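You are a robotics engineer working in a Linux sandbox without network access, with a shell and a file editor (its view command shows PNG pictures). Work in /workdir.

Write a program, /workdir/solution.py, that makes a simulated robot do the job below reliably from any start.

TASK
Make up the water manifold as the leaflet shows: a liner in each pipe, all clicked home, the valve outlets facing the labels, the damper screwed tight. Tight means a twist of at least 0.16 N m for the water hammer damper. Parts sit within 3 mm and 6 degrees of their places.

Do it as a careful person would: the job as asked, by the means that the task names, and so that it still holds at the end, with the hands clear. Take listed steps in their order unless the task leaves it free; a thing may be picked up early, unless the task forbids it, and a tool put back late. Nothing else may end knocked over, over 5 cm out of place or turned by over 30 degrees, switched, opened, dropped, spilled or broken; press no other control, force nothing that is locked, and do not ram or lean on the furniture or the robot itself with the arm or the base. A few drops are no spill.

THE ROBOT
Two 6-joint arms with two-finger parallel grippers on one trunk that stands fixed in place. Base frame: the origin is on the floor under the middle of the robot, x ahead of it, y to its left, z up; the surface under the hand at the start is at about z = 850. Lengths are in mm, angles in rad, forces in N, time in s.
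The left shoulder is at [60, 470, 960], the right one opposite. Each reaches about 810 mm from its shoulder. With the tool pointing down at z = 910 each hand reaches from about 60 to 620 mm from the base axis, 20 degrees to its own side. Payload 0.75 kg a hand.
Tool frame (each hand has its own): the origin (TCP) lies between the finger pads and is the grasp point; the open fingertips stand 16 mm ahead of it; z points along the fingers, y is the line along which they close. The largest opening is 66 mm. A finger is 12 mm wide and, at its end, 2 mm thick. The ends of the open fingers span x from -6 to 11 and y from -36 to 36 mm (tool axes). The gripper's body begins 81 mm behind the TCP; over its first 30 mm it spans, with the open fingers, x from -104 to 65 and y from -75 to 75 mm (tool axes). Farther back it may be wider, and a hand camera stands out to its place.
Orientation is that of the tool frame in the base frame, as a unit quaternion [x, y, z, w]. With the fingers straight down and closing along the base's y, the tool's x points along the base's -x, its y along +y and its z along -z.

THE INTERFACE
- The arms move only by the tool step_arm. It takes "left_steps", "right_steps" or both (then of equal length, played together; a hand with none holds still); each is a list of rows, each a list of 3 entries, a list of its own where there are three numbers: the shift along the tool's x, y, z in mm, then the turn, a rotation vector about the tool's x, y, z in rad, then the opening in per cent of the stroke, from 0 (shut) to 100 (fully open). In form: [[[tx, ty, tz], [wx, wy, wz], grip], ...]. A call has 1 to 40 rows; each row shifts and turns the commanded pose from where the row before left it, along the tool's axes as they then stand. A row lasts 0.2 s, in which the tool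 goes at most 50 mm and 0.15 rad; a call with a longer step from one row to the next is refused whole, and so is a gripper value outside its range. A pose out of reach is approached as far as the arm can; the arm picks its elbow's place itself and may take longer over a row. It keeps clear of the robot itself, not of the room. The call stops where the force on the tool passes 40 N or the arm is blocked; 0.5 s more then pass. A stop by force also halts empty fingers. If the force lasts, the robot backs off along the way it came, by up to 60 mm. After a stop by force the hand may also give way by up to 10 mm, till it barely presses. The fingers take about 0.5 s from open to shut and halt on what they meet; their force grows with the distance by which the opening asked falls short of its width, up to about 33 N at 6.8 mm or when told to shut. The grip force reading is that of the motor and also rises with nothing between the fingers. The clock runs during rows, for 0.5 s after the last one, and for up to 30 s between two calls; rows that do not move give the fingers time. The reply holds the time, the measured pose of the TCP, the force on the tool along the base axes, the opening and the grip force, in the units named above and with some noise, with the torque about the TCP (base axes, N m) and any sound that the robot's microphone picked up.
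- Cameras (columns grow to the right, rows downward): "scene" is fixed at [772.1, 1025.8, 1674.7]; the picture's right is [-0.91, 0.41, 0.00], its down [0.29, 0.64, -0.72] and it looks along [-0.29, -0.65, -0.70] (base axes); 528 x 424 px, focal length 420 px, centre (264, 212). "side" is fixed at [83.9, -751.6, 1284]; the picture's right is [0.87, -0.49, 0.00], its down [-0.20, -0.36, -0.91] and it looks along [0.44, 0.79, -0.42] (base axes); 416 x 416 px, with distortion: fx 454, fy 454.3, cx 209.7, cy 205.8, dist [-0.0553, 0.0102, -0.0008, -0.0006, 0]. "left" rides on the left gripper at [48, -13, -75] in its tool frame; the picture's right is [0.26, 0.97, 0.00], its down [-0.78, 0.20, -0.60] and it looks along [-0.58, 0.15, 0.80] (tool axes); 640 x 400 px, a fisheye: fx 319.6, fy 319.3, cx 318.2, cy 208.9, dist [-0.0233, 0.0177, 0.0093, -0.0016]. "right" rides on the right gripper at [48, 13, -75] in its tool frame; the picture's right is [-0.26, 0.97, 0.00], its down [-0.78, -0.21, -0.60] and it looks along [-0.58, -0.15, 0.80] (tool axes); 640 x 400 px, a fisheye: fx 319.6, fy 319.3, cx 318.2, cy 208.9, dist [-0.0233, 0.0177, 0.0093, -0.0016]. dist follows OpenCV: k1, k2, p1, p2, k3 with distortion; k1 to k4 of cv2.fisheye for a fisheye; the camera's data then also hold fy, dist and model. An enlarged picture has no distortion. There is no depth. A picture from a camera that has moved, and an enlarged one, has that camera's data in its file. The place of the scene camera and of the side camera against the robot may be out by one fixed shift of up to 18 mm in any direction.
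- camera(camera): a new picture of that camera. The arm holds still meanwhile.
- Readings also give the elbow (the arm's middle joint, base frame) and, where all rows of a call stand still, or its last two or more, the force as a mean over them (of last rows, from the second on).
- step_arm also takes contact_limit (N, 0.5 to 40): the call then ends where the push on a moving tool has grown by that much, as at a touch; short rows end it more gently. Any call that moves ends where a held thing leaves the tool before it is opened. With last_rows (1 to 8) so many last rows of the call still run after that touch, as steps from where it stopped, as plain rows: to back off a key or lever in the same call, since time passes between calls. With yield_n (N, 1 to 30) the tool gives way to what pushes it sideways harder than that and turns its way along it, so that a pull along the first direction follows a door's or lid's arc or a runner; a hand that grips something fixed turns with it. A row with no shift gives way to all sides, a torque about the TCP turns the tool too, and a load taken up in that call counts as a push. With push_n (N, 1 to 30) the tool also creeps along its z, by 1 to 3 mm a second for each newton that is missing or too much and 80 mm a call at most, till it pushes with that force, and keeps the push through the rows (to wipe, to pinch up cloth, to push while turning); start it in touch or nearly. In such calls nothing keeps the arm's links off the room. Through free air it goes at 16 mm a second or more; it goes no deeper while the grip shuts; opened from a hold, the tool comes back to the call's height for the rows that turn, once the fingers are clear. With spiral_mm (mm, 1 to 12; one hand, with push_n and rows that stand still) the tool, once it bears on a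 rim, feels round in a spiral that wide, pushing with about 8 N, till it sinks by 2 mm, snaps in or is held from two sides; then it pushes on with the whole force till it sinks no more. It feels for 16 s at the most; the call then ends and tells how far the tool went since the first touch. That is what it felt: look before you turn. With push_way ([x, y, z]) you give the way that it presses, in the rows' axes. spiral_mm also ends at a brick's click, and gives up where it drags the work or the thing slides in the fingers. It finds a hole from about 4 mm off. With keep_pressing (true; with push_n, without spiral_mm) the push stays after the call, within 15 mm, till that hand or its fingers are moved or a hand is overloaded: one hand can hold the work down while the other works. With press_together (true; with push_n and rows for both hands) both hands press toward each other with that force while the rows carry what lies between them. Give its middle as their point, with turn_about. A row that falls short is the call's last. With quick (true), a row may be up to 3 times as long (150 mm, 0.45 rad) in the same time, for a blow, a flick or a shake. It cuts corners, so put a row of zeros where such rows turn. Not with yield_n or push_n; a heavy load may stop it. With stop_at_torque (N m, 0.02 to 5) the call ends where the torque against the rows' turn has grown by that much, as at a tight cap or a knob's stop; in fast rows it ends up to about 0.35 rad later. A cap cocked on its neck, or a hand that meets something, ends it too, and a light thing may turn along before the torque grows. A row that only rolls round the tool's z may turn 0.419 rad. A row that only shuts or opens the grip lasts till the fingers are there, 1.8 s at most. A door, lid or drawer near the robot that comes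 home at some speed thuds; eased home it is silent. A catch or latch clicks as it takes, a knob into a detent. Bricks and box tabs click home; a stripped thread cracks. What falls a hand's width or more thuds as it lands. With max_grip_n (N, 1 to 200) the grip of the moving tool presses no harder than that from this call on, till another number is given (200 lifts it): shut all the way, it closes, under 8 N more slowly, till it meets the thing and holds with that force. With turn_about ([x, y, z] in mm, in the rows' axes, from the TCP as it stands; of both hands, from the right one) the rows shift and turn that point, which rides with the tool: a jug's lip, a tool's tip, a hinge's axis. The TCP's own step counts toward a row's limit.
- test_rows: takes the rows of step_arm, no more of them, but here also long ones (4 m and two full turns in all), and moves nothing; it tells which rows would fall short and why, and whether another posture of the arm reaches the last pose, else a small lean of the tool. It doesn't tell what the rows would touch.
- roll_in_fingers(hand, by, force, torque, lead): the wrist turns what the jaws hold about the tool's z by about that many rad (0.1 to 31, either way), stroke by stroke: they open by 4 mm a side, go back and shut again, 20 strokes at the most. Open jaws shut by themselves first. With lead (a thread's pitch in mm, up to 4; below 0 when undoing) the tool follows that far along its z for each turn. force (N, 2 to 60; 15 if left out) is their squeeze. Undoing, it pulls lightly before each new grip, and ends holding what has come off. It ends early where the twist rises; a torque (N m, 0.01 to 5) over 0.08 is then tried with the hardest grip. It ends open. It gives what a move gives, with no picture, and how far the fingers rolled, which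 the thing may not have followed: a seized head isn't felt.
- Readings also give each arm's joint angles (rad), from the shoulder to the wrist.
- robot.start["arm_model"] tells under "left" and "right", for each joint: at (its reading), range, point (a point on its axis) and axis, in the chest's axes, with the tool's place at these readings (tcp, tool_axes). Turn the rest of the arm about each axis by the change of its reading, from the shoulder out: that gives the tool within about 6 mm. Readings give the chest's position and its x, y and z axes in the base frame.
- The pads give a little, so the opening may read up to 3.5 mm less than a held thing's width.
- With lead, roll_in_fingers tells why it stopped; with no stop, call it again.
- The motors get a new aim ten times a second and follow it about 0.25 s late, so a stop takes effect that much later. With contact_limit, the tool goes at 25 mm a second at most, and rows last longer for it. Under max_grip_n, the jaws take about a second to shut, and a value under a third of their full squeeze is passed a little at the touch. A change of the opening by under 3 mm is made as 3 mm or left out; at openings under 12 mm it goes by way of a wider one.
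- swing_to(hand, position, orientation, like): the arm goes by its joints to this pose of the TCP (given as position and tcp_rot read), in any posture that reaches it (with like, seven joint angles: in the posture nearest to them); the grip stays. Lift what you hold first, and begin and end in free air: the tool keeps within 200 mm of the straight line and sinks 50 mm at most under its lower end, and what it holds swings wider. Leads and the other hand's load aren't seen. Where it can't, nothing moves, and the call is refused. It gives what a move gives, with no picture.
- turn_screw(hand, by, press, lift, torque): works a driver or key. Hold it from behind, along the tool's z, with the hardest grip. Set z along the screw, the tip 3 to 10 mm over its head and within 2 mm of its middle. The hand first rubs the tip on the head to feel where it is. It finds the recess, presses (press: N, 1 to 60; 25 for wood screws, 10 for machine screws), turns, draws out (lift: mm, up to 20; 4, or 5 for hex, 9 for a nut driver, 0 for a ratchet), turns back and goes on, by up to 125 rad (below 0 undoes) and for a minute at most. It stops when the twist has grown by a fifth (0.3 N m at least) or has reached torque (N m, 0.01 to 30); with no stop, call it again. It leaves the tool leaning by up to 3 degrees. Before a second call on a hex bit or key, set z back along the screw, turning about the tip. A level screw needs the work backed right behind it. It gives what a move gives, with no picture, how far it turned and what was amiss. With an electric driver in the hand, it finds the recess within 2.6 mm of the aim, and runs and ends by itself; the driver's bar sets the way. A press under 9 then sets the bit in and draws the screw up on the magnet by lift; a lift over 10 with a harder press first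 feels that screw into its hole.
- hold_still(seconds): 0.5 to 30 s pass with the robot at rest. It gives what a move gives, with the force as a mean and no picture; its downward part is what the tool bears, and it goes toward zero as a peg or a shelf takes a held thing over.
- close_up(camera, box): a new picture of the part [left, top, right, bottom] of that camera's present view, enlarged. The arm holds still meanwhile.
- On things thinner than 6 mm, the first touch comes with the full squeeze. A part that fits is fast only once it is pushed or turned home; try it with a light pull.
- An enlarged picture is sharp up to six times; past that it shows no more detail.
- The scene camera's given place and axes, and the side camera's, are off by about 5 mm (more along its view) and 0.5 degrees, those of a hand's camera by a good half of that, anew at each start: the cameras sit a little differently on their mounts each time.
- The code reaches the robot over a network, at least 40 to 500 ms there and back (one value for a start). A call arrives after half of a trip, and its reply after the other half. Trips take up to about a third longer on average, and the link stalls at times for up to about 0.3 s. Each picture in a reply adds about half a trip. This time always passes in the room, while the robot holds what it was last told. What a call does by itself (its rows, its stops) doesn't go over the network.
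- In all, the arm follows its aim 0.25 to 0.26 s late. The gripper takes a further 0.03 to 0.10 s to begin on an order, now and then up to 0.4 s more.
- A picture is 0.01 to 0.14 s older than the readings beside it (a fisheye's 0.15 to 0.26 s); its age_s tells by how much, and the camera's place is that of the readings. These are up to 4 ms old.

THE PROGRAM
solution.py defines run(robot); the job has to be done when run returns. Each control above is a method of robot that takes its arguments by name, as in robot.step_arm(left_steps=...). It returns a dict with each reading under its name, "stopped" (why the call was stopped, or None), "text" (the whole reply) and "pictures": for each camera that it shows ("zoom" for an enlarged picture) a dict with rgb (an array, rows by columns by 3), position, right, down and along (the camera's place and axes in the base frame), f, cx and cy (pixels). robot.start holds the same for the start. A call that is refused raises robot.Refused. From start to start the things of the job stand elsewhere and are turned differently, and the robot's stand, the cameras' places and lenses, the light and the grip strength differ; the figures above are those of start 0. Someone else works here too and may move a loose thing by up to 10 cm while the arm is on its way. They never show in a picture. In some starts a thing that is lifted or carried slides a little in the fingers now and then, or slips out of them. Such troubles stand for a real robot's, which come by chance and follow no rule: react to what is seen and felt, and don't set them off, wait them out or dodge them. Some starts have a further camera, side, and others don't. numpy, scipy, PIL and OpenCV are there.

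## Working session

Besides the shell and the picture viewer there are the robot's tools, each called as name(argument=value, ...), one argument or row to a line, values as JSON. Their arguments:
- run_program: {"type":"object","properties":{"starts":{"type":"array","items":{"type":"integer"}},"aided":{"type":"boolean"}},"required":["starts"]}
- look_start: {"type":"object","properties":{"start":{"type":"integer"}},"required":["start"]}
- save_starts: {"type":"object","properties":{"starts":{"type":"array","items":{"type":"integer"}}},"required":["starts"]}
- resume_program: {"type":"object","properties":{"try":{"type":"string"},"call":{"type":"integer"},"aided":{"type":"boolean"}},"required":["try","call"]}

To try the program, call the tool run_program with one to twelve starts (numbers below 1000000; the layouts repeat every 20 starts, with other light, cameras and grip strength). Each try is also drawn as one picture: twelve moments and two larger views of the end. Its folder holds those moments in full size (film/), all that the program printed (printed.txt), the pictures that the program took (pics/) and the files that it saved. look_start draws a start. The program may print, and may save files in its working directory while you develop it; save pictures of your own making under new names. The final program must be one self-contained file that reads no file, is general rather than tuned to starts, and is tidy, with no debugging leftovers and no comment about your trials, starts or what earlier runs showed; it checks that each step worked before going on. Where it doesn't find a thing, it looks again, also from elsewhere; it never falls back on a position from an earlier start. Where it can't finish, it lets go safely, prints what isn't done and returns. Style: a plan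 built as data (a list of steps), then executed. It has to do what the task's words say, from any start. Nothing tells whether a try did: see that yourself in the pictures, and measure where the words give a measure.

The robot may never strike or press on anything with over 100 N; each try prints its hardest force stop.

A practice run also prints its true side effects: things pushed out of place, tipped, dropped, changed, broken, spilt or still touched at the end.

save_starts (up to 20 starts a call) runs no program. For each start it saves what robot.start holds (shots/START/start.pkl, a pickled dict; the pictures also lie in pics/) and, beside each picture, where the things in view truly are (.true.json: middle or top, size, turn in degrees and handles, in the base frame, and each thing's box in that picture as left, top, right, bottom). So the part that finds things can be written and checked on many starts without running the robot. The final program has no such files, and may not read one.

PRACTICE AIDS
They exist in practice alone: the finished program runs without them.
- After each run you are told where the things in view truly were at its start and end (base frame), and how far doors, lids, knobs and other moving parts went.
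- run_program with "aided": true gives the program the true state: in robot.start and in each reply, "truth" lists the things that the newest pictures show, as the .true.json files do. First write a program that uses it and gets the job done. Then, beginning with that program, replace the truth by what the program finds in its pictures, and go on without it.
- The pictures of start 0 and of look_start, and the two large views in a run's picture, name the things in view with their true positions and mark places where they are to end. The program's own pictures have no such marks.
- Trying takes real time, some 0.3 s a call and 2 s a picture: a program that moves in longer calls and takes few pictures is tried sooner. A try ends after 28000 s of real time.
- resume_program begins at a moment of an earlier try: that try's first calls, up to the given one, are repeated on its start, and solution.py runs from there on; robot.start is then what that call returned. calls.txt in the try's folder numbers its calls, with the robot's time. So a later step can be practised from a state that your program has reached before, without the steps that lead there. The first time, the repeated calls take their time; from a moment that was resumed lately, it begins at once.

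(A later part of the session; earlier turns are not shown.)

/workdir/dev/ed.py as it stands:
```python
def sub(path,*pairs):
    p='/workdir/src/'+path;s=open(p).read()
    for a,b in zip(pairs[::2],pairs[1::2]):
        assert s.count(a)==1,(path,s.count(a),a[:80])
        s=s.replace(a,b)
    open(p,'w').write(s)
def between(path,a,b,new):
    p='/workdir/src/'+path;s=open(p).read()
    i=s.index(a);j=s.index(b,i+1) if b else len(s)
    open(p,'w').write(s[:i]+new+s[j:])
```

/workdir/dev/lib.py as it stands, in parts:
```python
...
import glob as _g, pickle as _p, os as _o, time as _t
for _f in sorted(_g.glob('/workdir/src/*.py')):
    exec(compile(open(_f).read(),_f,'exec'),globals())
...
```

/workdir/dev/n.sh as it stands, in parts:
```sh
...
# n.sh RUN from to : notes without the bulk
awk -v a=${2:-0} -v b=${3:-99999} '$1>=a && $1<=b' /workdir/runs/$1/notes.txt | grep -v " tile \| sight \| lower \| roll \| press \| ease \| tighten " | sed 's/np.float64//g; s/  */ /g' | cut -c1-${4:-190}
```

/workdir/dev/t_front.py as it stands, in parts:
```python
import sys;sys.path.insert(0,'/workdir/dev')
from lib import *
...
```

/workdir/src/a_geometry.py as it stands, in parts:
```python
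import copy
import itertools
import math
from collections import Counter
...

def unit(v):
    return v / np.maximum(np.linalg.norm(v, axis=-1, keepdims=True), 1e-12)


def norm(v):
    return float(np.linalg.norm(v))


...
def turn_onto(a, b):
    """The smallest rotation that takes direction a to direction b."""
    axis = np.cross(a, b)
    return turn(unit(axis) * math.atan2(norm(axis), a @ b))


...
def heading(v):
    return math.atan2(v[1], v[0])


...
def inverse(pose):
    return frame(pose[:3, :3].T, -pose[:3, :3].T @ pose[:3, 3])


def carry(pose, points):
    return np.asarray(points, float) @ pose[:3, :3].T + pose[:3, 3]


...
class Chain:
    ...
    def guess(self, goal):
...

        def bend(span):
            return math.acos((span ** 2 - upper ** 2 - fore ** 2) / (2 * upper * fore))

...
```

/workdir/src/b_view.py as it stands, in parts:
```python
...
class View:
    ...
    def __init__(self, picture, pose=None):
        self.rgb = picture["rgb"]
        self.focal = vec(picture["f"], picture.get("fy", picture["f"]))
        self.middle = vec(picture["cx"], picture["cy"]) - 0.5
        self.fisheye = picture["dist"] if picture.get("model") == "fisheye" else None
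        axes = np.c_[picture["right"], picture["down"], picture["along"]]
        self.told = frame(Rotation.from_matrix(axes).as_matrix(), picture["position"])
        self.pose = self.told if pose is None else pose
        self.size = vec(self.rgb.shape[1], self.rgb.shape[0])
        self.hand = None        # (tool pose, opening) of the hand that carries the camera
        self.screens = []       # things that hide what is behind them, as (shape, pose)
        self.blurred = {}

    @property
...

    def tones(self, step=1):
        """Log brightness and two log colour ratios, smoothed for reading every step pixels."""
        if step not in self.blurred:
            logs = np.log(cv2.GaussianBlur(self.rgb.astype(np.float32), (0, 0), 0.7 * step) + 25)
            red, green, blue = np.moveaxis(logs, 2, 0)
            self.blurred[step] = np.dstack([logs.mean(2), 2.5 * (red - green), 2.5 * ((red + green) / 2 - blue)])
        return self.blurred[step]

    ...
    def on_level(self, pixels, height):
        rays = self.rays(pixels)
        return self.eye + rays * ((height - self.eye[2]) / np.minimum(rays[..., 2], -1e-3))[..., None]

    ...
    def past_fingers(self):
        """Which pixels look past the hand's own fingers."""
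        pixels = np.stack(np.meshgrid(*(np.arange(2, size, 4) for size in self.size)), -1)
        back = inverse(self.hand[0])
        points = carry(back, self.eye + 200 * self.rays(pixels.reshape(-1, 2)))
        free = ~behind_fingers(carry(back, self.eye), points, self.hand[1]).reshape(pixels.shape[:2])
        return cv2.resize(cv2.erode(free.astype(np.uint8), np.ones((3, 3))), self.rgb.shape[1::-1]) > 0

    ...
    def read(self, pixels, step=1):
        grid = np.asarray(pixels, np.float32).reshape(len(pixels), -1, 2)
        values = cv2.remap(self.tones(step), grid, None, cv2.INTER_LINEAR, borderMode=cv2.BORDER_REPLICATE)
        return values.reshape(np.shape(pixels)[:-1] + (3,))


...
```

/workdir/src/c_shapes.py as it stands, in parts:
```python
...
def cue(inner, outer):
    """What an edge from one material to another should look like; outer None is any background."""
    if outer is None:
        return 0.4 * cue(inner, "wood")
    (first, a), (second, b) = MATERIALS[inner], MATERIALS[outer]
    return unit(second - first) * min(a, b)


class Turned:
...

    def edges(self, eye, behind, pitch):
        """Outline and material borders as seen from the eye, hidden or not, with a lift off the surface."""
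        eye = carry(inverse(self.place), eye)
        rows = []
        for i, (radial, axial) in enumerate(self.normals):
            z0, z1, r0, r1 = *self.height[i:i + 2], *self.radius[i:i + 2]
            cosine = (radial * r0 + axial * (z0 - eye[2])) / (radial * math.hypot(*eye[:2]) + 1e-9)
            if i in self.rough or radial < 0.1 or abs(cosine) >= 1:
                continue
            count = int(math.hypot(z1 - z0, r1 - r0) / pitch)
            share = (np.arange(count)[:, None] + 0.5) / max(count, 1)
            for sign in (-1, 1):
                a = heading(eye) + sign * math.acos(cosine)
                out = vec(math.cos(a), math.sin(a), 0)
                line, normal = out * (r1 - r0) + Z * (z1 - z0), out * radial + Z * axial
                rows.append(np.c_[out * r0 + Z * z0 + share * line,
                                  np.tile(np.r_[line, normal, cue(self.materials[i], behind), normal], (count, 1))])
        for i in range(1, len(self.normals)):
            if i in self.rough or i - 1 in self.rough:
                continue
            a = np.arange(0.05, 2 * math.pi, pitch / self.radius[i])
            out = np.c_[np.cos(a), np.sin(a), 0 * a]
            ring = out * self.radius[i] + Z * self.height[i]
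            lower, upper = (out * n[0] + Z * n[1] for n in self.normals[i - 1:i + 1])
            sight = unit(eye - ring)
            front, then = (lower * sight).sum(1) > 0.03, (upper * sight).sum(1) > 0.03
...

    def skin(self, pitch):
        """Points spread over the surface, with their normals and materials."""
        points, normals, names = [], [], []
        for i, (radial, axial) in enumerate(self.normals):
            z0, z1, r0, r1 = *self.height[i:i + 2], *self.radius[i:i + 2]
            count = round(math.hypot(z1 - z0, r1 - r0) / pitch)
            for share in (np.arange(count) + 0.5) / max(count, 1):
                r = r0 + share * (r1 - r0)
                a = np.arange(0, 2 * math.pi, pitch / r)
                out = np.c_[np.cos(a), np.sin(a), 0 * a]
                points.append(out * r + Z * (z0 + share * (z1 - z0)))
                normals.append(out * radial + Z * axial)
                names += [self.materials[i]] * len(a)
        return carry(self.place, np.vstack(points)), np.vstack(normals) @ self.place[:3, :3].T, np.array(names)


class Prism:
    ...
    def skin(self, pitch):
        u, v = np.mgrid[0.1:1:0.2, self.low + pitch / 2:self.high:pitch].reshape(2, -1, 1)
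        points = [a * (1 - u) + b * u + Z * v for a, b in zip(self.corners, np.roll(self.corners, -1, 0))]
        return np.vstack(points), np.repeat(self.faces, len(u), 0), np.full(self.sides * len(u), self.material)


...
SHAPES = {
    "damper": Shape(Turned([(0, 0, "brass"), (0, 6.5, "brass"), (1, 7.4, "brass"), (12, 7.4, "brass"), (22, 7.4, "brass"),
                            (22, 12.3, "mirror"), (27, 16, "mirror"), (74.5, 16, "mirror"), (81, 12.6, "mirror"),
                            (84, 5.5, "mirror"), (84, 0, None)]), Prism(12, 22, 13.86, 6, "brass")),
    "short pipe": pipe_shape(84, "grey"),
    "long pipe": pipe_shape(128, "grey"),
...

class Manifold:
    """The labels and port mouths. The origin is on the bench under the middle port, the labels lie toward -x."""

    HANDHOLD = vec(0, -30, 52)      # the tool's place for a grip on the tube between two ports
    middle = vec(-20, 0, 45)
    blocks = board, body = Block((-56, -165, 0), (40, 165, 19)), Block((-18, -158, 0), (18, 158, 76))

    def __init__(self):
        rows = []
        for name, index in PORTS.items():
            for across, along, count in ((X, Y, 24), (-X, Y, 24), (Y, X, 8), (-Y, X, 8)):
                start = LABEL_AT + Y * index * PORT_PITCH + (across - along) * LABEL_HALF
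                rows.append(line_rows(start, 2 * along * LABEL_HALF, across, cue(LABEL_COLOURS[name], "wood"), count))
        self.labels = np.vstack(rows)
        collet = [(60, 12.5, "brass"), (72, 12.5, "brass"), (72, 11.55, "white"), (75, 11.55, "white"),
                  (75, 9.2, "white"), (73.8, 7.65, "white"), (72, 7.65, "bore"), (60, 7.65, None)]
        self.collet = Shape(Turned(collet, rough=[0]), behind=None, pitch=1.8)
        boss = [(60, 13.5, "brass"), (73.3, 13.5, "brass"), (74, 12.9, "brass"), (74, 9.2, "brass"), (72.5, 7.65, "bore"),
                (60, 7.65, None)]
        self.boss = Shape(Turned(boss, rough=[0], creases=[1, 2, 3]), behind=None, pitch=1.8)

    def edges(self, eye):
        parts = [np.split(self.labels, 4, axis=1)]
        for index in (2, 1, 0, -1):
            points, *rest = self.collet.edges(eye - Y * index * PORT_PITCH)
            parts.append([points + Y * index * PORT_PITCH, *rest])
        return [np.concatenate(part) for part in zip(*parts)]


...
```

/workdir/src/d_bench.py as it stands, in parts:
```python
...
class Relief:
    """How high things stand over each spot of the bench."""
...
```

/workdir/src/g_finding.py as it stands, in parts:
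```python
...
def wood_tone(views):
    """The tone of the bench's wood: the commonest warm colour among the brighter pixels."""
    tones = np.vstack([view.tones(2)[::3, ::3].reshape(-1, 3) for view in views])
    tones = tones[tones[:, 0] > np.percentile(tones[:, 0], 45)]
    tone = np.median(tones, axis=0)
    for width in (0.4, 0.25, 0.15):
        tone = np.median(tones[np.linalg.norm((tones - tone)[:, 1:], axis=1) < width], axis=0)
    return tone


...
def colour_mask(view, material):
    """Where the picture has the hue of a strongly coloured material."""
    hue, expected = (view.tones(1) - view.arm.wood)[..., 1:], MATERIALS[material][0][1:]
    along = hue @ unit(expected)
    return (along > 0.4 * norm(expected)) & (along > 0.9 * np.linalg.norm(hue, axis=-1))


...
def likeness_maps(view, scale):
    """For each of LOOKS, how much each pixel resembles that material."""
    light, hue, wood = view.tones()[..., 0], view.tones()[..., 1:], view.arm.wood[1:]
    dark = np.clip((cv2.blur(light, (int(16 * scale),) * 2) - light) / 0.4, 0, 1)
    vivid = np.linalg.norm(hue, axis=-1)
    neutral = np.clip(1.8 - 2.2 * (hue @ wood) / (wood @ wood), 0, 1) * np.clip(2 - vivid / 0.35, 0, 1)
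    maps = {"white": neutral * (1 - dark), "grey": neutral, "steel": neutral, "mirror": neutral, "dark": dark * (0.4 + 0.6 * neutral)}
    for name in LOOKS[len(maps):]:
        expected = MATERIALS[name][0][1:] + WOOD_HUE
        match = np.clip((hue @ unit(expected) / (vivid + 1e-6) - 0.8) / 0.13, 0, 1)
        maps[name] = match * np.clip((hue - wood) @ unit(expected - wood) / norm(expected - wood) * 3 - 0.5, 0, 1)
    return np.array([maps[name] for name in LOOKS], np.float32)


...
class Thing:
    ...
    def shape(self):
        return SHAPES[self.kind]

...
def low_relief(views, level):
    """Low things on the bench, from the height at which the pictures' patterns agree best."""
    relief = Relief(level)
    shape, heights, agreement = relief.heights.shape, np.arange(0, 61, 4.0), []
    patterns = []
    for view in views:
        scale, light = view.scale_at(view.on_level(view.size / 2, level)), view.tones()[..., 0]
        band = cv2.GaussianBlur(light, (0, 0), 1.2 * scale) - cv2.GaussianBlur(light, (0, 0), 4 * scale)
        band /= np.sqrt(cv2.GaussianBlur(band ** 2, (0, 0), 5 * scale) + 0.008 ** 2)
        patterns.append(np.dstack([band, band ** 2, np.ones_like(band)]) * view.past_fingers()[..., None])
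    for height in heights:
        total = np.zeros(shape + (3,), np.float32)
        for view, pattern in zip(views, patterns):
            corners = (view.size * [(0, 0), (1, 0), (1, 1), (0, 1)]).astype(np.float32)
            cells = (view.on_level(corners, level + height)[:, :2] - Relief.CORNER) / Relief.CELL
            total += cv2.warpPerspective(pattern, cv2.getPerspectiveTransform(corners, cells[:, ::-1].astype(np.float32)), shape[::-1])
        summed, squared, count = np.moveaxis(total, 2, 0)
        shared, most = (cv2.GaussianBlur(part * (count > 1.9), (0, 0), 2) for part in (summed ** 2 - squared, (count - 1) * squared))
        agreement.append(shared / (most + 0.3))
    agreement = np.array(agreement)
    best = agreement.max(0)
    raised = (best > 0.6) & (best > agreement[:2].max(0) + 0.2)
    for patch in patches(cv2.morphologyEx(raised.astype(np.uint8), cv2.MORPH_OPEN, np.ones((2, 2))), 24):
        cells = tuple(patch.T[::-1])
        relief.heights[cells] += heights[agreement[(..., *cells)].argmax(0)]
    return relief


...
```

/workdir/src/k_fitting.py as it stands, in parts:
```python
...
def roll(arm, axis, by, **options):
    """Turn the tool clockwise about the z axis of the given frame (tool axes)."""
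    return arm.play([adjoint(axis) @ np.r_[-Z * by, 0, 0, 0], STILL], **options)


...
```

run_program(
  starts=[3,6,7,10,11,13,14,15,16,17,18,19],
  aided=true,
)

```text
start 3: the program did not end by itself; ended at 144 s after 101 calls; force stops 0; side effects: none; picture: runs/028_start3/film.png
truly, at the start (base frame, mm): brass manifold middle [435.0, 232.0, 887.0], turned -89.0 degrees; pipe liner middle [542.0, 445.0, 863.0], turned -81.0 degrees; pipe liner middle [340.0, 206.0, 863.0], turned 66.0 degrees; pipe liner middle [514.0, 327.0, 863.0], turned -107.0 degrees; pipe liner middle [356.0, 301.0, 863.0], turned -66.0 degrees; short pipe middle [448.0, 492.0, 898.0], turned -94.0 degrees; appliance valve middle [447.0, -8.0, 862.0], turned -165.0 degrees; blue handwheel middle [375.0, -15.0, 861.0], turned -37.0 degrees; long pipe middle [492.0, 489.0, 920.0], turned -94.0 degrees; appliance valve middle [514.0, -40.0, 862.0], turned -139.0 degrees; green handwheel middle [499.0, -154.0, 861.0], turned 147.0 degrees; short pipe middle [404.0, 495.0, 898.0], turned -94.0 degrees; appliance valve middle [466.0, -224.0, 862.0], turned -61.0 degrees; yellow handwheel middle [371.0, -99.0, 861.0], turned 178.0 degrees; pipe stub middle [541.0, 510.0, 857.0], turned -97.0 degrees; stop end middle [429.0, -135.0, 862.0], turned 100.0 degrees
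truly, at the end (base frame, mm): brass manifold middle [435.0, 232.0, 887.0], turned -89.0 degrees; pipe liner middle [542.0, 445.0, 863.0], turned -81.0 degrees; pipe liner middle [340.0, 206.0, 863.0], turned 66.0 degrees; pipe liner middle [514.0, 327.0, 863.0], turned -107.0 degrees; pipe liner middle [356.0, 301.0, 863.0], turned -66.0 degrees; short pipe middle [448.0, 492.0, 898.0], turned -94.0 degrees; appliance valve middle [447.0, -8.0, 862.0], turned -165.0 degrees; blue handwheel middle [375.0, -15.0, 861.0], turned -37.0 degrees; long pipe middle [492.0, 489.0, 920.0], turned -94.0 degrees; appliance valve middle [514.0, -40.0, 862.0], turned -139.0 degrees; green handwheel middle [499.0, -154.0, 861.0], turned 147.0 degrees; short pipe middle [404.0, 495.0, 898.0], turned -94.0 degrees; appliance valve middle [466.0, -224.0, 862.0], turned -61.0 degrees; yellow handwheel middle [371.0, -99.0, 861.0], turned 178.0 degrees; pipe stub middle [541.0, 510.0, 857.0], turned -97.0 degrees; stop end middle [429.0, -135.0, 862.0], turned 100.0 degrees

start 6: the program ran to its end; ended at 2035 s after 1245 calls; force stops 0; side effects: none; picture: runs/028_start6/film.png
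truly, at the start (base frame, mm): brass manifold middle [335.0, 230.0, 887.0], turned -90.0 degrees; pipe liner middle [232.0, 298.0, 863.0], turned -48.0 degrees; pipe liner middle [418.0, 157.0, 863.0], turned 158.0 degrees; pipe liner middle [431.0, 320.0, 863.0], turned 124.0 degrees; pipe liner middle [245.0, 370.0, 863.0], turned 20.0 degrees; short pipe middle [352.0, 503.0, 898.0], turned -90.0 degrees; appliance valve middle [367.0, -1.0, 862.0], turned 147.0 degrees; blue handwheel middle [273.0, -294.0, 861.0], turned -154.0 degrees; long pipe middle [396.0, 503.0, 920.0], turned -90.0 degrees; appliance valve middle [430.0, 85.0, 862.0], turned -61.0 degrees; green handwheel middle [368.0, -265.0, 861.0], turned -64.0 degrees; short pipe middle [308.0, 503.0, 898.0], turned -90.0 degrees; appliance valve middle [265.0, -66.0, 862.0], turned 26.0 degrees; yellow handwheel middle [425.0, 265.0, 861.0], turned 19.0 degrees; pipe stub middle [444.0, 459.0, 857.0], turned -88.0 degrees; stop end middle [426.0, -169.0, 862.0], turned -78.0 degrees
truly, at the end (base frame, mm): brass manifold middle [333.0, 230.0, 887.0], turned -91.0 degrees; pipe liner middle [341.0, 290.0, 1019.0], turned 34.0 degrees; pipe liner middle [340.0, 170.0, 949.0], turned 56.0 degrees; pipe liner middle [342.0, 350.0, 975.0], turned 63.0 degrees; pipe liner middle [341.0, 231.0, 975.0], turned 47.0 degrees; short pipe middle [341.0, 230.0, 945.0], turned -46.0 degrees; appliance valve middle [333.0, 290.0, 1041.0], turned -90.0 degrees; blue handwheel middle [342.0, 351.0, 1030.0], turned 177.0 degrees; long pipe middle [342.0, 290.0, 967.0], turned -70.0 degrees; appliance valve middle [333.0, 231.0, 997.0], turned -91.0 degrees; green handwheel middle [341.0, 290.0, 1074.0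], turned -5.0 degrees; short pipe middle [342.0, 350.0, 945.0], turned 114.0 degrees; appliance valve middle [334.0, 351.0, 997.0], turned -91.0 degrees; yellow handwheel middle [341.0, 231.0, 1030.0], turned -70.0 degrees; pipe stub middle [340.0, 170.0, 932.0], turned -3.0 degrees; stop end middle [340.0, 170.0, 957.0], turned 49.0 degrees
liner on the dishes port: the liner met the rim
stop end on the spare port: a finger met something beside the stop end
valve on the dishes port: the valve is not where it was seen
all steps are done

start 7: the simulator could not run this start; take another

start 10: the simulator could not run this start; take another

start 11: the simulator could not run this start; take another

start 13: the simulator could not run this start; take another

start 14: the simulator could not run this start; take another

start 15: the simulator could not run this start; take another

start 16: the program ran to its end; ended at 1825 s after 1211 calls; force stops 0; side effects: none; picture: runs/028_start16/film.png
truly, at the start (base frame, mm): brass manifold middle [385.0, 230.0, 887.0], turned -90.0 degrees; pipe liner middle [304.0, 309.0, 863.0], turned 8.0 degrees; pipe liner middle [541.0, 267.0, 863.0], turned -3.0 degrees; pipe liner middle [500.0, 407.0, 863.0], turned -36.0 degrees; pipe liner middle [466.0, 303.0, 863.0], turned 104.0 degrees; short pipe middle [402.0, 503.0, 898.0], turned -90.0 degrees; appliance valve middle [366.0, 13.0, 862.0], turned -161.0 degrees; blue handwheel middle [335.0, -80.0, 861.0], turned 86.0 degrees; long pipe middle [446.0, 503.0, 920.0], turned -90.0 degrees; appliance valve middle [456.0, 5.0, 862.0], turned 147.0 degrees; green handwheel middle [449.0, -315.0, 861.0], turned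 154.0 degrees; short pipe middle [358.0, 503.0, 898.0], turned -90.0 degrees; appliance valve middle [427.0, -205.0, 862.0], turned 35.0 degrees; yellow handwheel middle [341.0, -275.0, 861.0], turned 170.0 degrees; pipe stub middle [314.0, 503.0, 885.0], turned -90.0 degrees; stop end middle [293.0, 52.0, 862.0], turned -73.0 degrees
truly, at the end (base frame, mm): brass manifold middle [383.0, 230.0, 887.0], turned -90.0 degrees; pipe liner middle [391.0, 291.0, 1019.0], turned 147.0 degrees; pipe liner middle [391.0, 170.0, 949.0], turned 23.0 degrees; pipe liner middle [392.0, 350.0, 975.0], turned -21.0 degrees; pipe liner middle [391.0, 230.0, 975.0], turned 67.0 degrees; short pipe middle [391.0, 230.0, 945.0], turned -55.0 degrees; appliance valve middle [383.0, 350.0, 997.0], turned -91.0 degrees; blue handwheel middle [391.0, 350.0, 1030.0], turned 35.0 degrees; long pipe middle [391.0, 290.0, 967.0], turned -90.0 degrees; appliance valve middle [383.0, 290.0, 1041.0], turned -90.0 degrees; green handwheel middle [391.0, 291.0, 1074.0], turned -131.0 degrees; short pipe middle [392.0, 350.0, 945.0], turned 113.0 degrees; appliance valve middle [383.0, 231.0, 997.0], turned -91.0 degrees; yellow handwheel middle [391.0, 231.0, 1030.0], turned -127.0 degrees; pipe stub middle [391.0, 170.0, 932.0], turned 97.0 degrees; stop end middle [391.0, 170.0, 957.0], turned 14.0 degrees
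all steps are done

start 17: the simulator could not run this start; take another

start 18: the simulator could not run this start; take another

start 19: the simulator could not run this start; take another
```

```bash
cd /workdir; free -m; nproc; ls runs | grep 028; ls -la runs/028_start3; tail -3 runs/028_start3/printed.txt; tail -3 runs/028_start3/notes.txt | cut -c1-200; dmesg 2>/dev/null | tail -5; ps aux --sort=-rss | head -5 | cut -c1-200; for s in 7 10; do ls -la runs/028_start$s; done
```

```text
               total        used        free      shared  buff/cache   available
Mem:            3984         354        3295          13         558        3630
Swap:              0           0           0
2
028_start10
028_start11
028_start13
028_start14
028_start15
028_start16
028_start17
028_start18
028_start19
028_start3
028_start6
028_start7
total 7080
drwxr-xr-x  4 agent agent    4096 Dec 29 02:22 .
drwxr-xr-x 65 agent agent    4096 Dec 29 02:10 ..
-rw-r--r--  1 agent agent    1941 Jan  1  1970 calls.txt
drwxr-xr-x  2 agent agent    4096 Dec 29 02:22 film
-rw-r--r--  1 agent agent 1587340 Jan  1  1970 film.png
-rw-r--r--  1 agent agent    4723 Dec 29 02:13 moves.txt
-rw-r--r--  1 agent agent 5615736 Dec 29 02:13 notes.pkl
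-rw-r--r--  1 agent agent    1516 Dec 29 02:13 notes.txt
drwxr-xr-x  2 agent agent    4096 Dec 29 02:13 pics
-rw-r--r--  1 agent agent       0 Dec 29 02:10 printed.txt
-rw-r--r--  1 agent agent      64 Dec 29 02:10 solution.py
44 tile view [ 520.   -389.29  857.18]
45 front 300.00
46 leaflet fit 0.61/600 [312.12 566.5  850.17] view
USER       PID %CPU %MEM    VSZ   RSS TTY      STAT START   TIME COMMAND
root         1  0.8  0.3  65108 13132 ?        S<Ll 01:28   0:49 /process_api --firecracker-init --addr 0.0.0.0:2024 --max-ws-buffer-size 32768 --block-local-connections --log-vsock-port 5002 --contro
agent     4594  0.0  0.1   7112  4212 ?        R    03:00   0:00 ps aux --sort=-rss
agent     4596  0.0  0.0   7696  3324 ?        S    03:00   0:00 cut -c1-200
total 5012
drwxr-xr-x  4 agent agent    4096 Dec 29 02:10 .
drwxr-xr-x 65 agent agent    4096 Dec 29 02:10 ..
drwxr-xr-x  2 agent agent    4096 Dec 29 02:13 .link
-rw-r--r--  1 agent agent    5896 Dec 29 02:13 moves.txt
-rw-r--r--  1 agent agent 5092522 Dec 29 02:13 notes.pkl
-rw-r--r--  1 agent agent    1408 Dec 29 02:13 notes.txt
drwxr-xr-x  2 agent agent    4096 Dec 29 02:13 pics
-rw-r--r--  1 agent agent       0 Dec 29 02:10 printed.txt
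-rw-r--r--  1 agent agent      64 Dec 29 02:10 solution.py
total 5676
drwxr-xr-x  4 agent agent    4096 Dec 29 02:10 .
drwxr-xr-x 65 agent agent    4096 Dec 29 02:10 ..
drwxr-xr-x  2 agent agent    4096 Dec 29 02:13 .link
-rw-r--r--  1 agent agent    5832 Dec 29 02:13 moves.txt
-rw-r--r--  1 agent agent 5773175 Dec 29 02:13 notes.pkl
-rw-r--r--  1 agent agent    1408 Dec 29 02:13 notes.txt
drwxr-xr-x  2 agent agent    4096 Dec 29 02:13 pics
-rw-r--r--  1 agent agent       0 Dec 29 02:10 printed.txt
-rw-r--r--  1 agent agent      64 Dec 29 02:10 solution.py
```

```bash
cd /workdir && cat > /tmp/e.py <<'EOF'
import sys;sys.path.insert(0,'/workdir/dev')
from ed import *
sub('a_geometry.py','import copy\n','import copy\nimport functools\n')
sub('b_view.py','''        self.blurred = {}
''','')
between('b_view.py','    def tones(self','    def bend(','''    @functools.lru_cache(maxsize=7)
    def tones(self, step):
        """Log brightness and two log colour ratios, smoothed for reading every step pixels."""
        logs = np.log(cv2.GaussianBlur(self.rgb.astype(np.float32), (0, 0), 0.7 * step) + 25)
        return cv2.transform(logs, np.array([(1 / 3, 1 / 3, 1 / 3), (2.5, -2.5, 0), (1.25, 1.25, -2.5)]))

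''')
import re
p='/workdir/src/g_finding.py';s=open(p).read().replace('.tones()','.tones(1)');open(p,'w').write(s)
sub('g_finding.py','''    tones = np.vstack([view.tones(2)[::3, ::3].reshape(-1, 3) for view in views])''','''    tones = np.vstack([view.tones(2)[::5, ::5].reshape(-1, 3) for view in views])''',
'''        patterns.append(np.dstack([band, band ** 2, np.ones_like(band)]) * view.past_fingers()[..., None])
''','''        pattern = np.dstack([band, band ** 2, np.ones_like(band)]) * view.past_fingers()[..., None]
        patterns.append(cv2.resize(pattern, (256, 256), interpolation=cv2.INTER_AREA))
''',
'''            corners = (view.size * [(0, 0), (1, 0), (1, 1), (0, 1)]).astype(np.float32)
            cells = (view.on_level(corners, level + height)[:, :2] - Relief.CORNER) / Relief.CELL
            total += cv2.warpPerspective(pattern, cv2.getPerspectiveTransform(corners, cells[:, ::-1].astype(np.float32)), shape[::-1])
''','''            cells = (view.on_level(corners * view.size - 0.5, level + height)[:, :2] - Relief.CORNER) / Relief.CELL
            onto = cv2.getPerspectiveTransform(corners * 256 - 0.5, cells[:, ::-1].astype(np.float32))
            total += cv2.warpPerspective(pattern, onto, shape[::-1])
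''','''    patterns = []
''','''    patterns, corners = [], np.float32([(0, 0), (1, 0), (1, 1), (0, 1)])
''','agreement.append(shared / (most + 0.3))','agreement.append((shared / (most + 0.3)).astype(np.float16))')
EOF
python3 /tmp/e.py; grep -n "tones()" src/*; cat >> dev/t_mem.py <<'EOF'
r=low_relief(T,850.);print((r.heights>851).sum(),(shop.clutter.heights[150:370,170:700]>853).sum(),len(S))
EOF
cd /tmp && python3 -m cProfile -s tottime /workdir/dev/t_mem.py | head -32 | cut -c1-130
```

```text
start 99 99 0.7
27 (640, 640, 3)
tiles 141 141 0.8
wood 194 189 1.0
front 194 184 1.1
sight 231 187 177.1
relief 278 215 182.4
22564 15770 261
         181710593 function calls (181452394 primitive calls) in 182.359 seconds

   Ordered by: internal time

   ncalls  tottime  percall  cumtime  percall filename:lineno(function)
  1347301   14.862    0.000   20.652    0.000 _index_tricks_impl.py:344(__getitem__)
  3289151   11.669    0.000   11.669    0.000 {method 'reduce' of 'numpy.ufunc' objects}
   126098   10.493    0.000   10.555    0.000 b_view.py:37(project)
    56007    9.170    0.000   14.120    0.000 c_shapes.py:42(blocks)
    18960    9.112    0.000   65.400    0.003 c_shapes.py:62(edges)
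   772086    8.038    0.000   27.489    0.000 numeric.py:1556(cross)
    28078    6.870    0.000   18.743    0.001 g_finding.py:106(likeness)
  4648401    6.834    0.000   10.756    0.000 numeric.py:1420(normalize_axis_tuple)
  2605708    6.747    0.000   14.966    0.000 _linalg.py:2623(norm)
  2317446    4.758    0.000   17.539    0.000 numeric.py:1482(moveaxis)
    28078    4.428    0.000   25.324    0.001 g_finding.py:78(probes)
  1659340    4.353    0.000   13.430    0.000 a_geometry.py:33(unit)
       56    3.970    0.071    3.970    0.071 {morphologyEx}
  1542191    3.832    0.000    4.057    0.000 a_geometry.py:79(carry)
      864    3.386    0.004    3.386    0.004 {warpPerspective}
   774109    2.923    0.000    5.087    0.000 _shape_base_impl.py:1211(tile)
    76797    2.654    0.000    2.774    0.000 _methods.py:98(_clip)
     3023    2.571    0.001  115.138    0.038 b_view.py:179(fit_edges)
    81675    2.553    0.000    2.553    0.000 {remap}
```

```bash
cd /workdir && cp src/c_shapes.py /tmp/c_old.py && cat > /tmp/e.py <<'EOF'
import sys,re,glob;sys.path.insert(0,'/workdir/dev')
from ed import *
between('c_shapes.py','    def edges(self, eye, behind, pitch):\n        """Outline and','    def skin(self, pitch):\n        """Points spread','''    @functools.cache
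    def rings(self, behind, pitch):
        """Samples of the borders between faces: the faces' normals, and a row each for both, one or the other in view."""
        normals, rows = [], []
        for i in range(1, len(self.normals)):
            if i in self.rough or i - 1 in self.rough:
                continue
            a = np.arange(0.05, 2 * math.pi, pitch / self.radius[i])
            out = np.c_[np.cos(a), np.sin(a), 0 * a]
            lower, upper = (out * n[0] + Z * n[1] for n in self.normals[i - 1:i + 1])
            before, after = self.materials[i - 1:i + 1]
            hollow = min(self.normals[i - 1][0], self.normals[i][0]) < -0.1
            convex = self.normals[i - 1][0] * self.normals[i][1] - self.normals[i - 1][1] * self.normals[i][0] > 0
            cases = [(before != after or i in self.creases, (1, 1), cross(upper + lower, cross(Z, out)), cue(before, after)),
                     (convex, (1, 0), upper + lower, cue(before, after if hollow else behind)),
                     (convex, (0, 1), upper + lower, cue(after, before if hollow else behind))]
            for shows, facing, outward, look in cases:
                if shows:
                    normals.append(np.stack([lower, upper], 1))
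                    rows.append(np.c_[out * self.radius[i] + Z * self.height[i], cross(Z, out), outward,
                                      np.tile(look, (len(a), 1)), unit(upper + lower), np.tile(facing, (len(a), 1))])
        return np.vstack(normals), np.vstack(rows)

    @functools.cache
    def flanks(self, behind, pitch):
        """Samples of the profile where it can form an outline: (radial, axial) place, direction and normal, and cue."""
        rows = []
        for i, normal in enumerate(self.normals):
            start, end = np.c_[self.radius, self.height][i:i + 2]
            count = int(norm(end - start) / pitch) * (i not in self.rough and normal[0] >= 0.1)
            rows += [np.r_[start + (end - start) * (k + 0.5) / count, end - start, normal, cue(self.materials[i], behind)]
                     for k in range(count)]
        return np.reshape(rows, (-1, 9))

    def edges(self, eye, behind, pitch):
        """Outline and material borders as seen from the eye, hidden or not, with a lift off the surface."""
        eye = carry(inverse(self.place), eye)
        normals, rings = self.rings(behind, pitch)
        facing = np.einsum("nki,ni->nk", normals, unit(eye - rings[:, :3])) > 0.03
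        rows, flanks = [rings[(facing == rings[:, 15:]).all(1), :15]], self.flanks(behind, pitch)
        cosine = (flanks[:, 4] * flanks[:, 0] + flanks[:, 5] * (flanks[:, 1] - eye[2])) / (flanks[:, 4] * norm(eye[:2]) + 1e-9)
        flanks, cosine = flanks[np.abs(cosine) < 1], cosine[np.abs(cosine) < 1]
        for a in (heading(eye) - np.arccos(cosine), heading(eye) + np.arccos(cosine)):
            place, line, normal = (np.stack([r * np.cos(a), r * np.sin(a), z], 1) for r, z in flanks[:, :6].T.reshape(3, 2, -1))
            rows.append(np.hstack([place, line, normal, flanks[:, 6:], normal]))
        rows = np.vstack(rows)
        axes = self.place[:3, :3].T
        return carry(self.place, rows[:, :3]), rows[:, 3:6] @ axes, rows[:, 6:9] @ axes, rows[:, 9:12], rows[:, 12:] @ axes

''')
between('c_shapes.py','    def edges(self, eye, behind, pitch):\n        rows, count = [], self.sides','    def skin(self, pitch):\n        u, v','''    def edges(self, eye, behind, pitch):
        return self.edges_facing(tuple(self.planes[:, :3] @ eye > self.planes[:, 3]), behind, pitch)

    @functools.cache
    def edges_facing(self, front, behind, pitch):
        """The edges that show when these faces are in view."""
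        rows, count = [np.empty((0, 15))], self.sides
        for i, (corner, onward) in enumerate(zip(self.corners, np.roll(self.corners, -1, 0) - self.corners)):
            low, high = corner + Z * self.low, corner + Z * self.high
            for start, line, other in ((low, high - low, (i - 1) % count), (high, onward, count), (low, onward, count + 1)):
                if front[i] != front[other] or front[i] and self.material == "brass":
                    lift = unit(self.planes[i, :3] + self.planes[other, :3])
                    look = cue(self.material, behind) * (front[i] != front[other])
                    share = np.linspace(0.1, 0.9, int(norm(line) / pitch))[:, None]
                    rows.append(np.c_[start + share * line, np.tile(np.r_[line, lift, look, lift], (len(share), 1))])
        return np.split(np.vstack(rows), 5, axis=1)

''')
sub('a_geometry.py','''def unit(v):
    return v / np.maximum(np.linalg.norm(v, axis=-1, keepdims=True), 1e-12)
''','''def unit(v):
    return v / np.sqrt((v * v).sum(-1, keepdims=True) + 1e-24)


def cross(a, b):
    return a[..., [1, 2, 0]] * b[..., [2, 0, 1]] - a[..., [2, 0, 1]] * b[..., [1, 2, 0]]
''')
for p in glob.glob('/workdir/src/*.py'):
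    s=open(p).read().replace('np.cross(','cross(');open(p,'w').write(s)
EOF
python3 /tmp/e.py; grep -n "cross(" src/*.py | grep -v "^src/c_shapes" | cut -c1-150 | head -0; cat > /tmp/t.py <<'EOF'
import sys;sys.path.insert(0,'/workdir/dev')
from lib import *
import lib
old=dict(lib.__dict__);exec(open('/tmp/c_old.py').read(),old)
rng=np.random.default_rng(0)
for k in list(SHAPES)+['M']:
    for _ in range(20):
        e=rng.normal(size=3)*100+[0,0,100]
        a,b=(np.hstack(x.edges(e)) for x in ((SHAPES[k],old['SHAPES'][k]) if k!='M' else (MANIFOLD.boss,old['Manifold']().boss)))
        assert a.shape==b.shape,(k,a.shape,b.shape)
        assert cKDTree(a).query(b)[0].max()<1e-5,k
print('same')
EOF
cd /tmp && python3 /tmp/t.py && python3 -m cProfile -s tottime /workdir/dev/t_mem.py | head -24 | cut -c1-130
```

```text
same
start 99 99 0.7
27 (640, 640, 3)
tiles 141 141 0.8
wood 194 189 0.9
front 194 184 1.0
sight 231 188 101.9
relief 270 223 107.0
22564 15770 261
         42938301 function calls (42680097 primitive calls) in 106.794 seconds

   Ordered by: internal time

   ncalls  tottime  percall  cumtime  percall filename:lineno(function)
   126098   10.950    0.000   11.011    0.000 b_view.py:37(project)
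  1567626   10.071    0.000   10.071    0.000 {method 'reduce' of 'numpy.ufunc' objects}
    56007    9.352    0.000   14.268    0.000 c_shapes.py:42(blocks)
    28078    7.123    0.000   19.575    0.001 g_finding.py:106(likeness)
    28078    4.612    0.000   24.971    0.001 g_finding.py:78(probes)
       56    4.165    0.074    4.165    0.074 {morphologyEx}
  1542191    3.830    0.000    4.058    0.000 a_geometry.py:83(carry)
      864    3.143    0.004    3.143    0.004 {warpPerspective}
    76797    2.709    0.000    2.789    0.000 _methods.py:98(_clip)
     3023    2.514    0.001   39.060    0.013 b_view.py:179(fit_edges)
    81675    2.340    0.000    2.340    0.000 {remap}
```

```bash
cd /workdir && for s in 6 16; do grep -B3 " TROUBLE " runs/028_start$s/notes.txt | sed 's/np.float64//g; s/  */ /g' | cut -c1-140; done; awk '/STEP green wheel/{f=1} /STEP damper/{f=0} f' runs/028_start6/notes.txt | grep " press\| ease" | sed 's/np.float64//g; s/  */ /g' | cut -c1-110; cat runs/028_start{6,16}/notes.txt | grep -c " ease ";  cat runs/028_start{6,16}/notes.txt | grep -c " press "; grep -B1 " base " runs/028_start{6,16}/notes.txt | grep ease | sed 's/.*ease//; s/  */ /g' | cut -c1-45 | paste - - -
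```

```text
358 lower [ 0.76 -0.06 0.28] [0.2, -0.8, 1.4] [ 0.3 0.67 -0.01]
359 lower [ 0.67 -0.05 0.18] [3.8, -3.2, 7.4] [ 0.3 0.67 -0.01]
360 lower [ 0.93 -0.12 0.14] [4.9, -2.9, 11.5] [0.53 1.08 0.03]
361 TROUBLE liner on the dishes port the liner met the rim
--
407 inspect view fit 0.89/93 stop end [-0.15 0.98 -0. 0.62 0.28 -0.48] [0.89, 0.67]
408 touch [-3.51 -2.16 12.01] [-1.6, -0.6, -0.6] [0.15, -0.12, -0.04]
409 blocked [-2. -0.68 10.39] [0.13, -0.13, -0.03] [-1.5, -0.6, -1.0] [ 0.98 0.19 -0. ]
410 TROUBLE stop end on the spare port a finger met something beside the stop end
--
504 hold valve [371.45 -4.61 864.11] right side 0 0 0 7 41.00 4.50
505 inspect view fit 0.90/159 valve [-0.17 0.01 0.94 -0.72 -0.72 -0.76] [0.9]
506 inspect view fit 0.12/144 valve [ 0.26 -1.28 -0.07 1.77 -0.3 -0.01] [0.12]
507 TROUBLE valve on the dishes port the valve is not where it was seen
711 press [ 0.11 -0.7 -9.23] [3.0, -1.9, 1.7] 0 [-0.06 0.02 -0.13]
712 press [ -0.69 0.19 -10.62] [5.3, -3.6, 6.8] 0 [ 0.17 -0.21 -0.26]
713 press [ -1.07 0.58 -10.81] [2.7, -1.7, 10.1] 0 [ 0.05 0.02 -0.15]
714 press [ -1. 0.44 -10.82] [-1.4, 0.5, 7.2] 0 [ 0.06 0.02 -0.16]
715 press [ -1.05 0.35 -10.92] [3.7, -2.7, 16.9] 0 [ 0.06 -0.1 -0.15]
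716 press [ -0.95 0.25 -11.02] [2.7, -1.0, 21.2] 0 [ 0.05 -0.09 0.19]
717 press [ -1.04 0.16 -11.13] [1.1, 0.3, 25.8] 0 [ 0.05 -0.09 0.19]
718 press [ -0.88 0.17 -12.43] [-3.2, 2.3, 26.0] 1 [ 0.06 -0.21 0.07]
719 ease [ -0.5 -0.05 -12.33] [-4.6, 2.3, 17.3] 1 [ 0.06 -0.21 0.07]
720 ease [ -0.45 -0.15 -12.33] [-1.9, 1.8, 7.7] 1 [ 0.06 -0.32 0.07]
721 ease [ -0.31 -0.26 -12.24] [-2.5, 1.6, -0.8] 1 [ 0.06 -0.21 0.07]
101
153
 [ -0.33 -0.68 -22.63] [8.3, -1.2, -1.2] 1 [-	 [ 0.39 -0.49 -22.19] [-1.8, 1.7, -2.1] 1 [ 0	 [ -0.54 0.33 -22.71] [8.8, -7.7, 1.3] 1 [ 0.
 [ 0.06 0.17 -22.69] [-2.1, 1.9, 1.5] 1 [-0.1	 [ -0.15 0.28 -22.33] [4.1, -3.7, 3.9] 1 [-0.	 [ -0.31 -0.41 -23.52] [3.3, -2.6, -2.3] 1 [ 
 [ -0.44 -0.29 -22.85] [1.7, -2.3, -0.4] 1 [ 	 [ 0.07 0.05 -23.25] [9.6, -3.4, 0.6] 1 [-0.1	 [ -0.13 -0.03 -11.19] [-1.2, 0.0, -1.7] 1 [-
 [ -0.24 0.59 -10.3 ] [-3.8, 2.8, -2.5] 1 [-0	 [ -0.31 -0.26 -12.24] [-2.5, 1.6, -0.8] 1 [ 	 [ -0.79 -0.01 -22.39] [9.6, -0.4, 2.2] 1 [ 0
 [ -0.13 0.28 -22.16] [6.5, 0.5, -6.8] 1 [ 0.	 [ -0.13 1.05 -24.09] [10.7, -9.6, 0.9] 1 [-0	 [ -0.07 -0.7 -22.75] [-0.2, 2.1, 0.9] 1 [-0.
 [ -0.4 0.28 -22.71] [3.3, -2.2, 1.2] 1 [-0.0	 [ -0.2 0.24 -24.01] [6.8, -1.4, 2.5] 1 [-0.1	 [ -0.26 -0.04 -22.92] [8.9, -6.9, 1.2] 1 [-0
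 [ -0.39 -0.14 -23.35] [7.2, -3.7, -1.4] 1 [-	 [ 0.11 -1.34 -11.02] [4.5, -1.1, -6.2] 1 [-0	 [ 0.56 0.2 -11.98] [-3.1, 3.1, -0.9] 1 [-0.3
 [ 0.8 0.23 -12.15] [8.2, -2.3, 0.9] 1 [-0.02		
```

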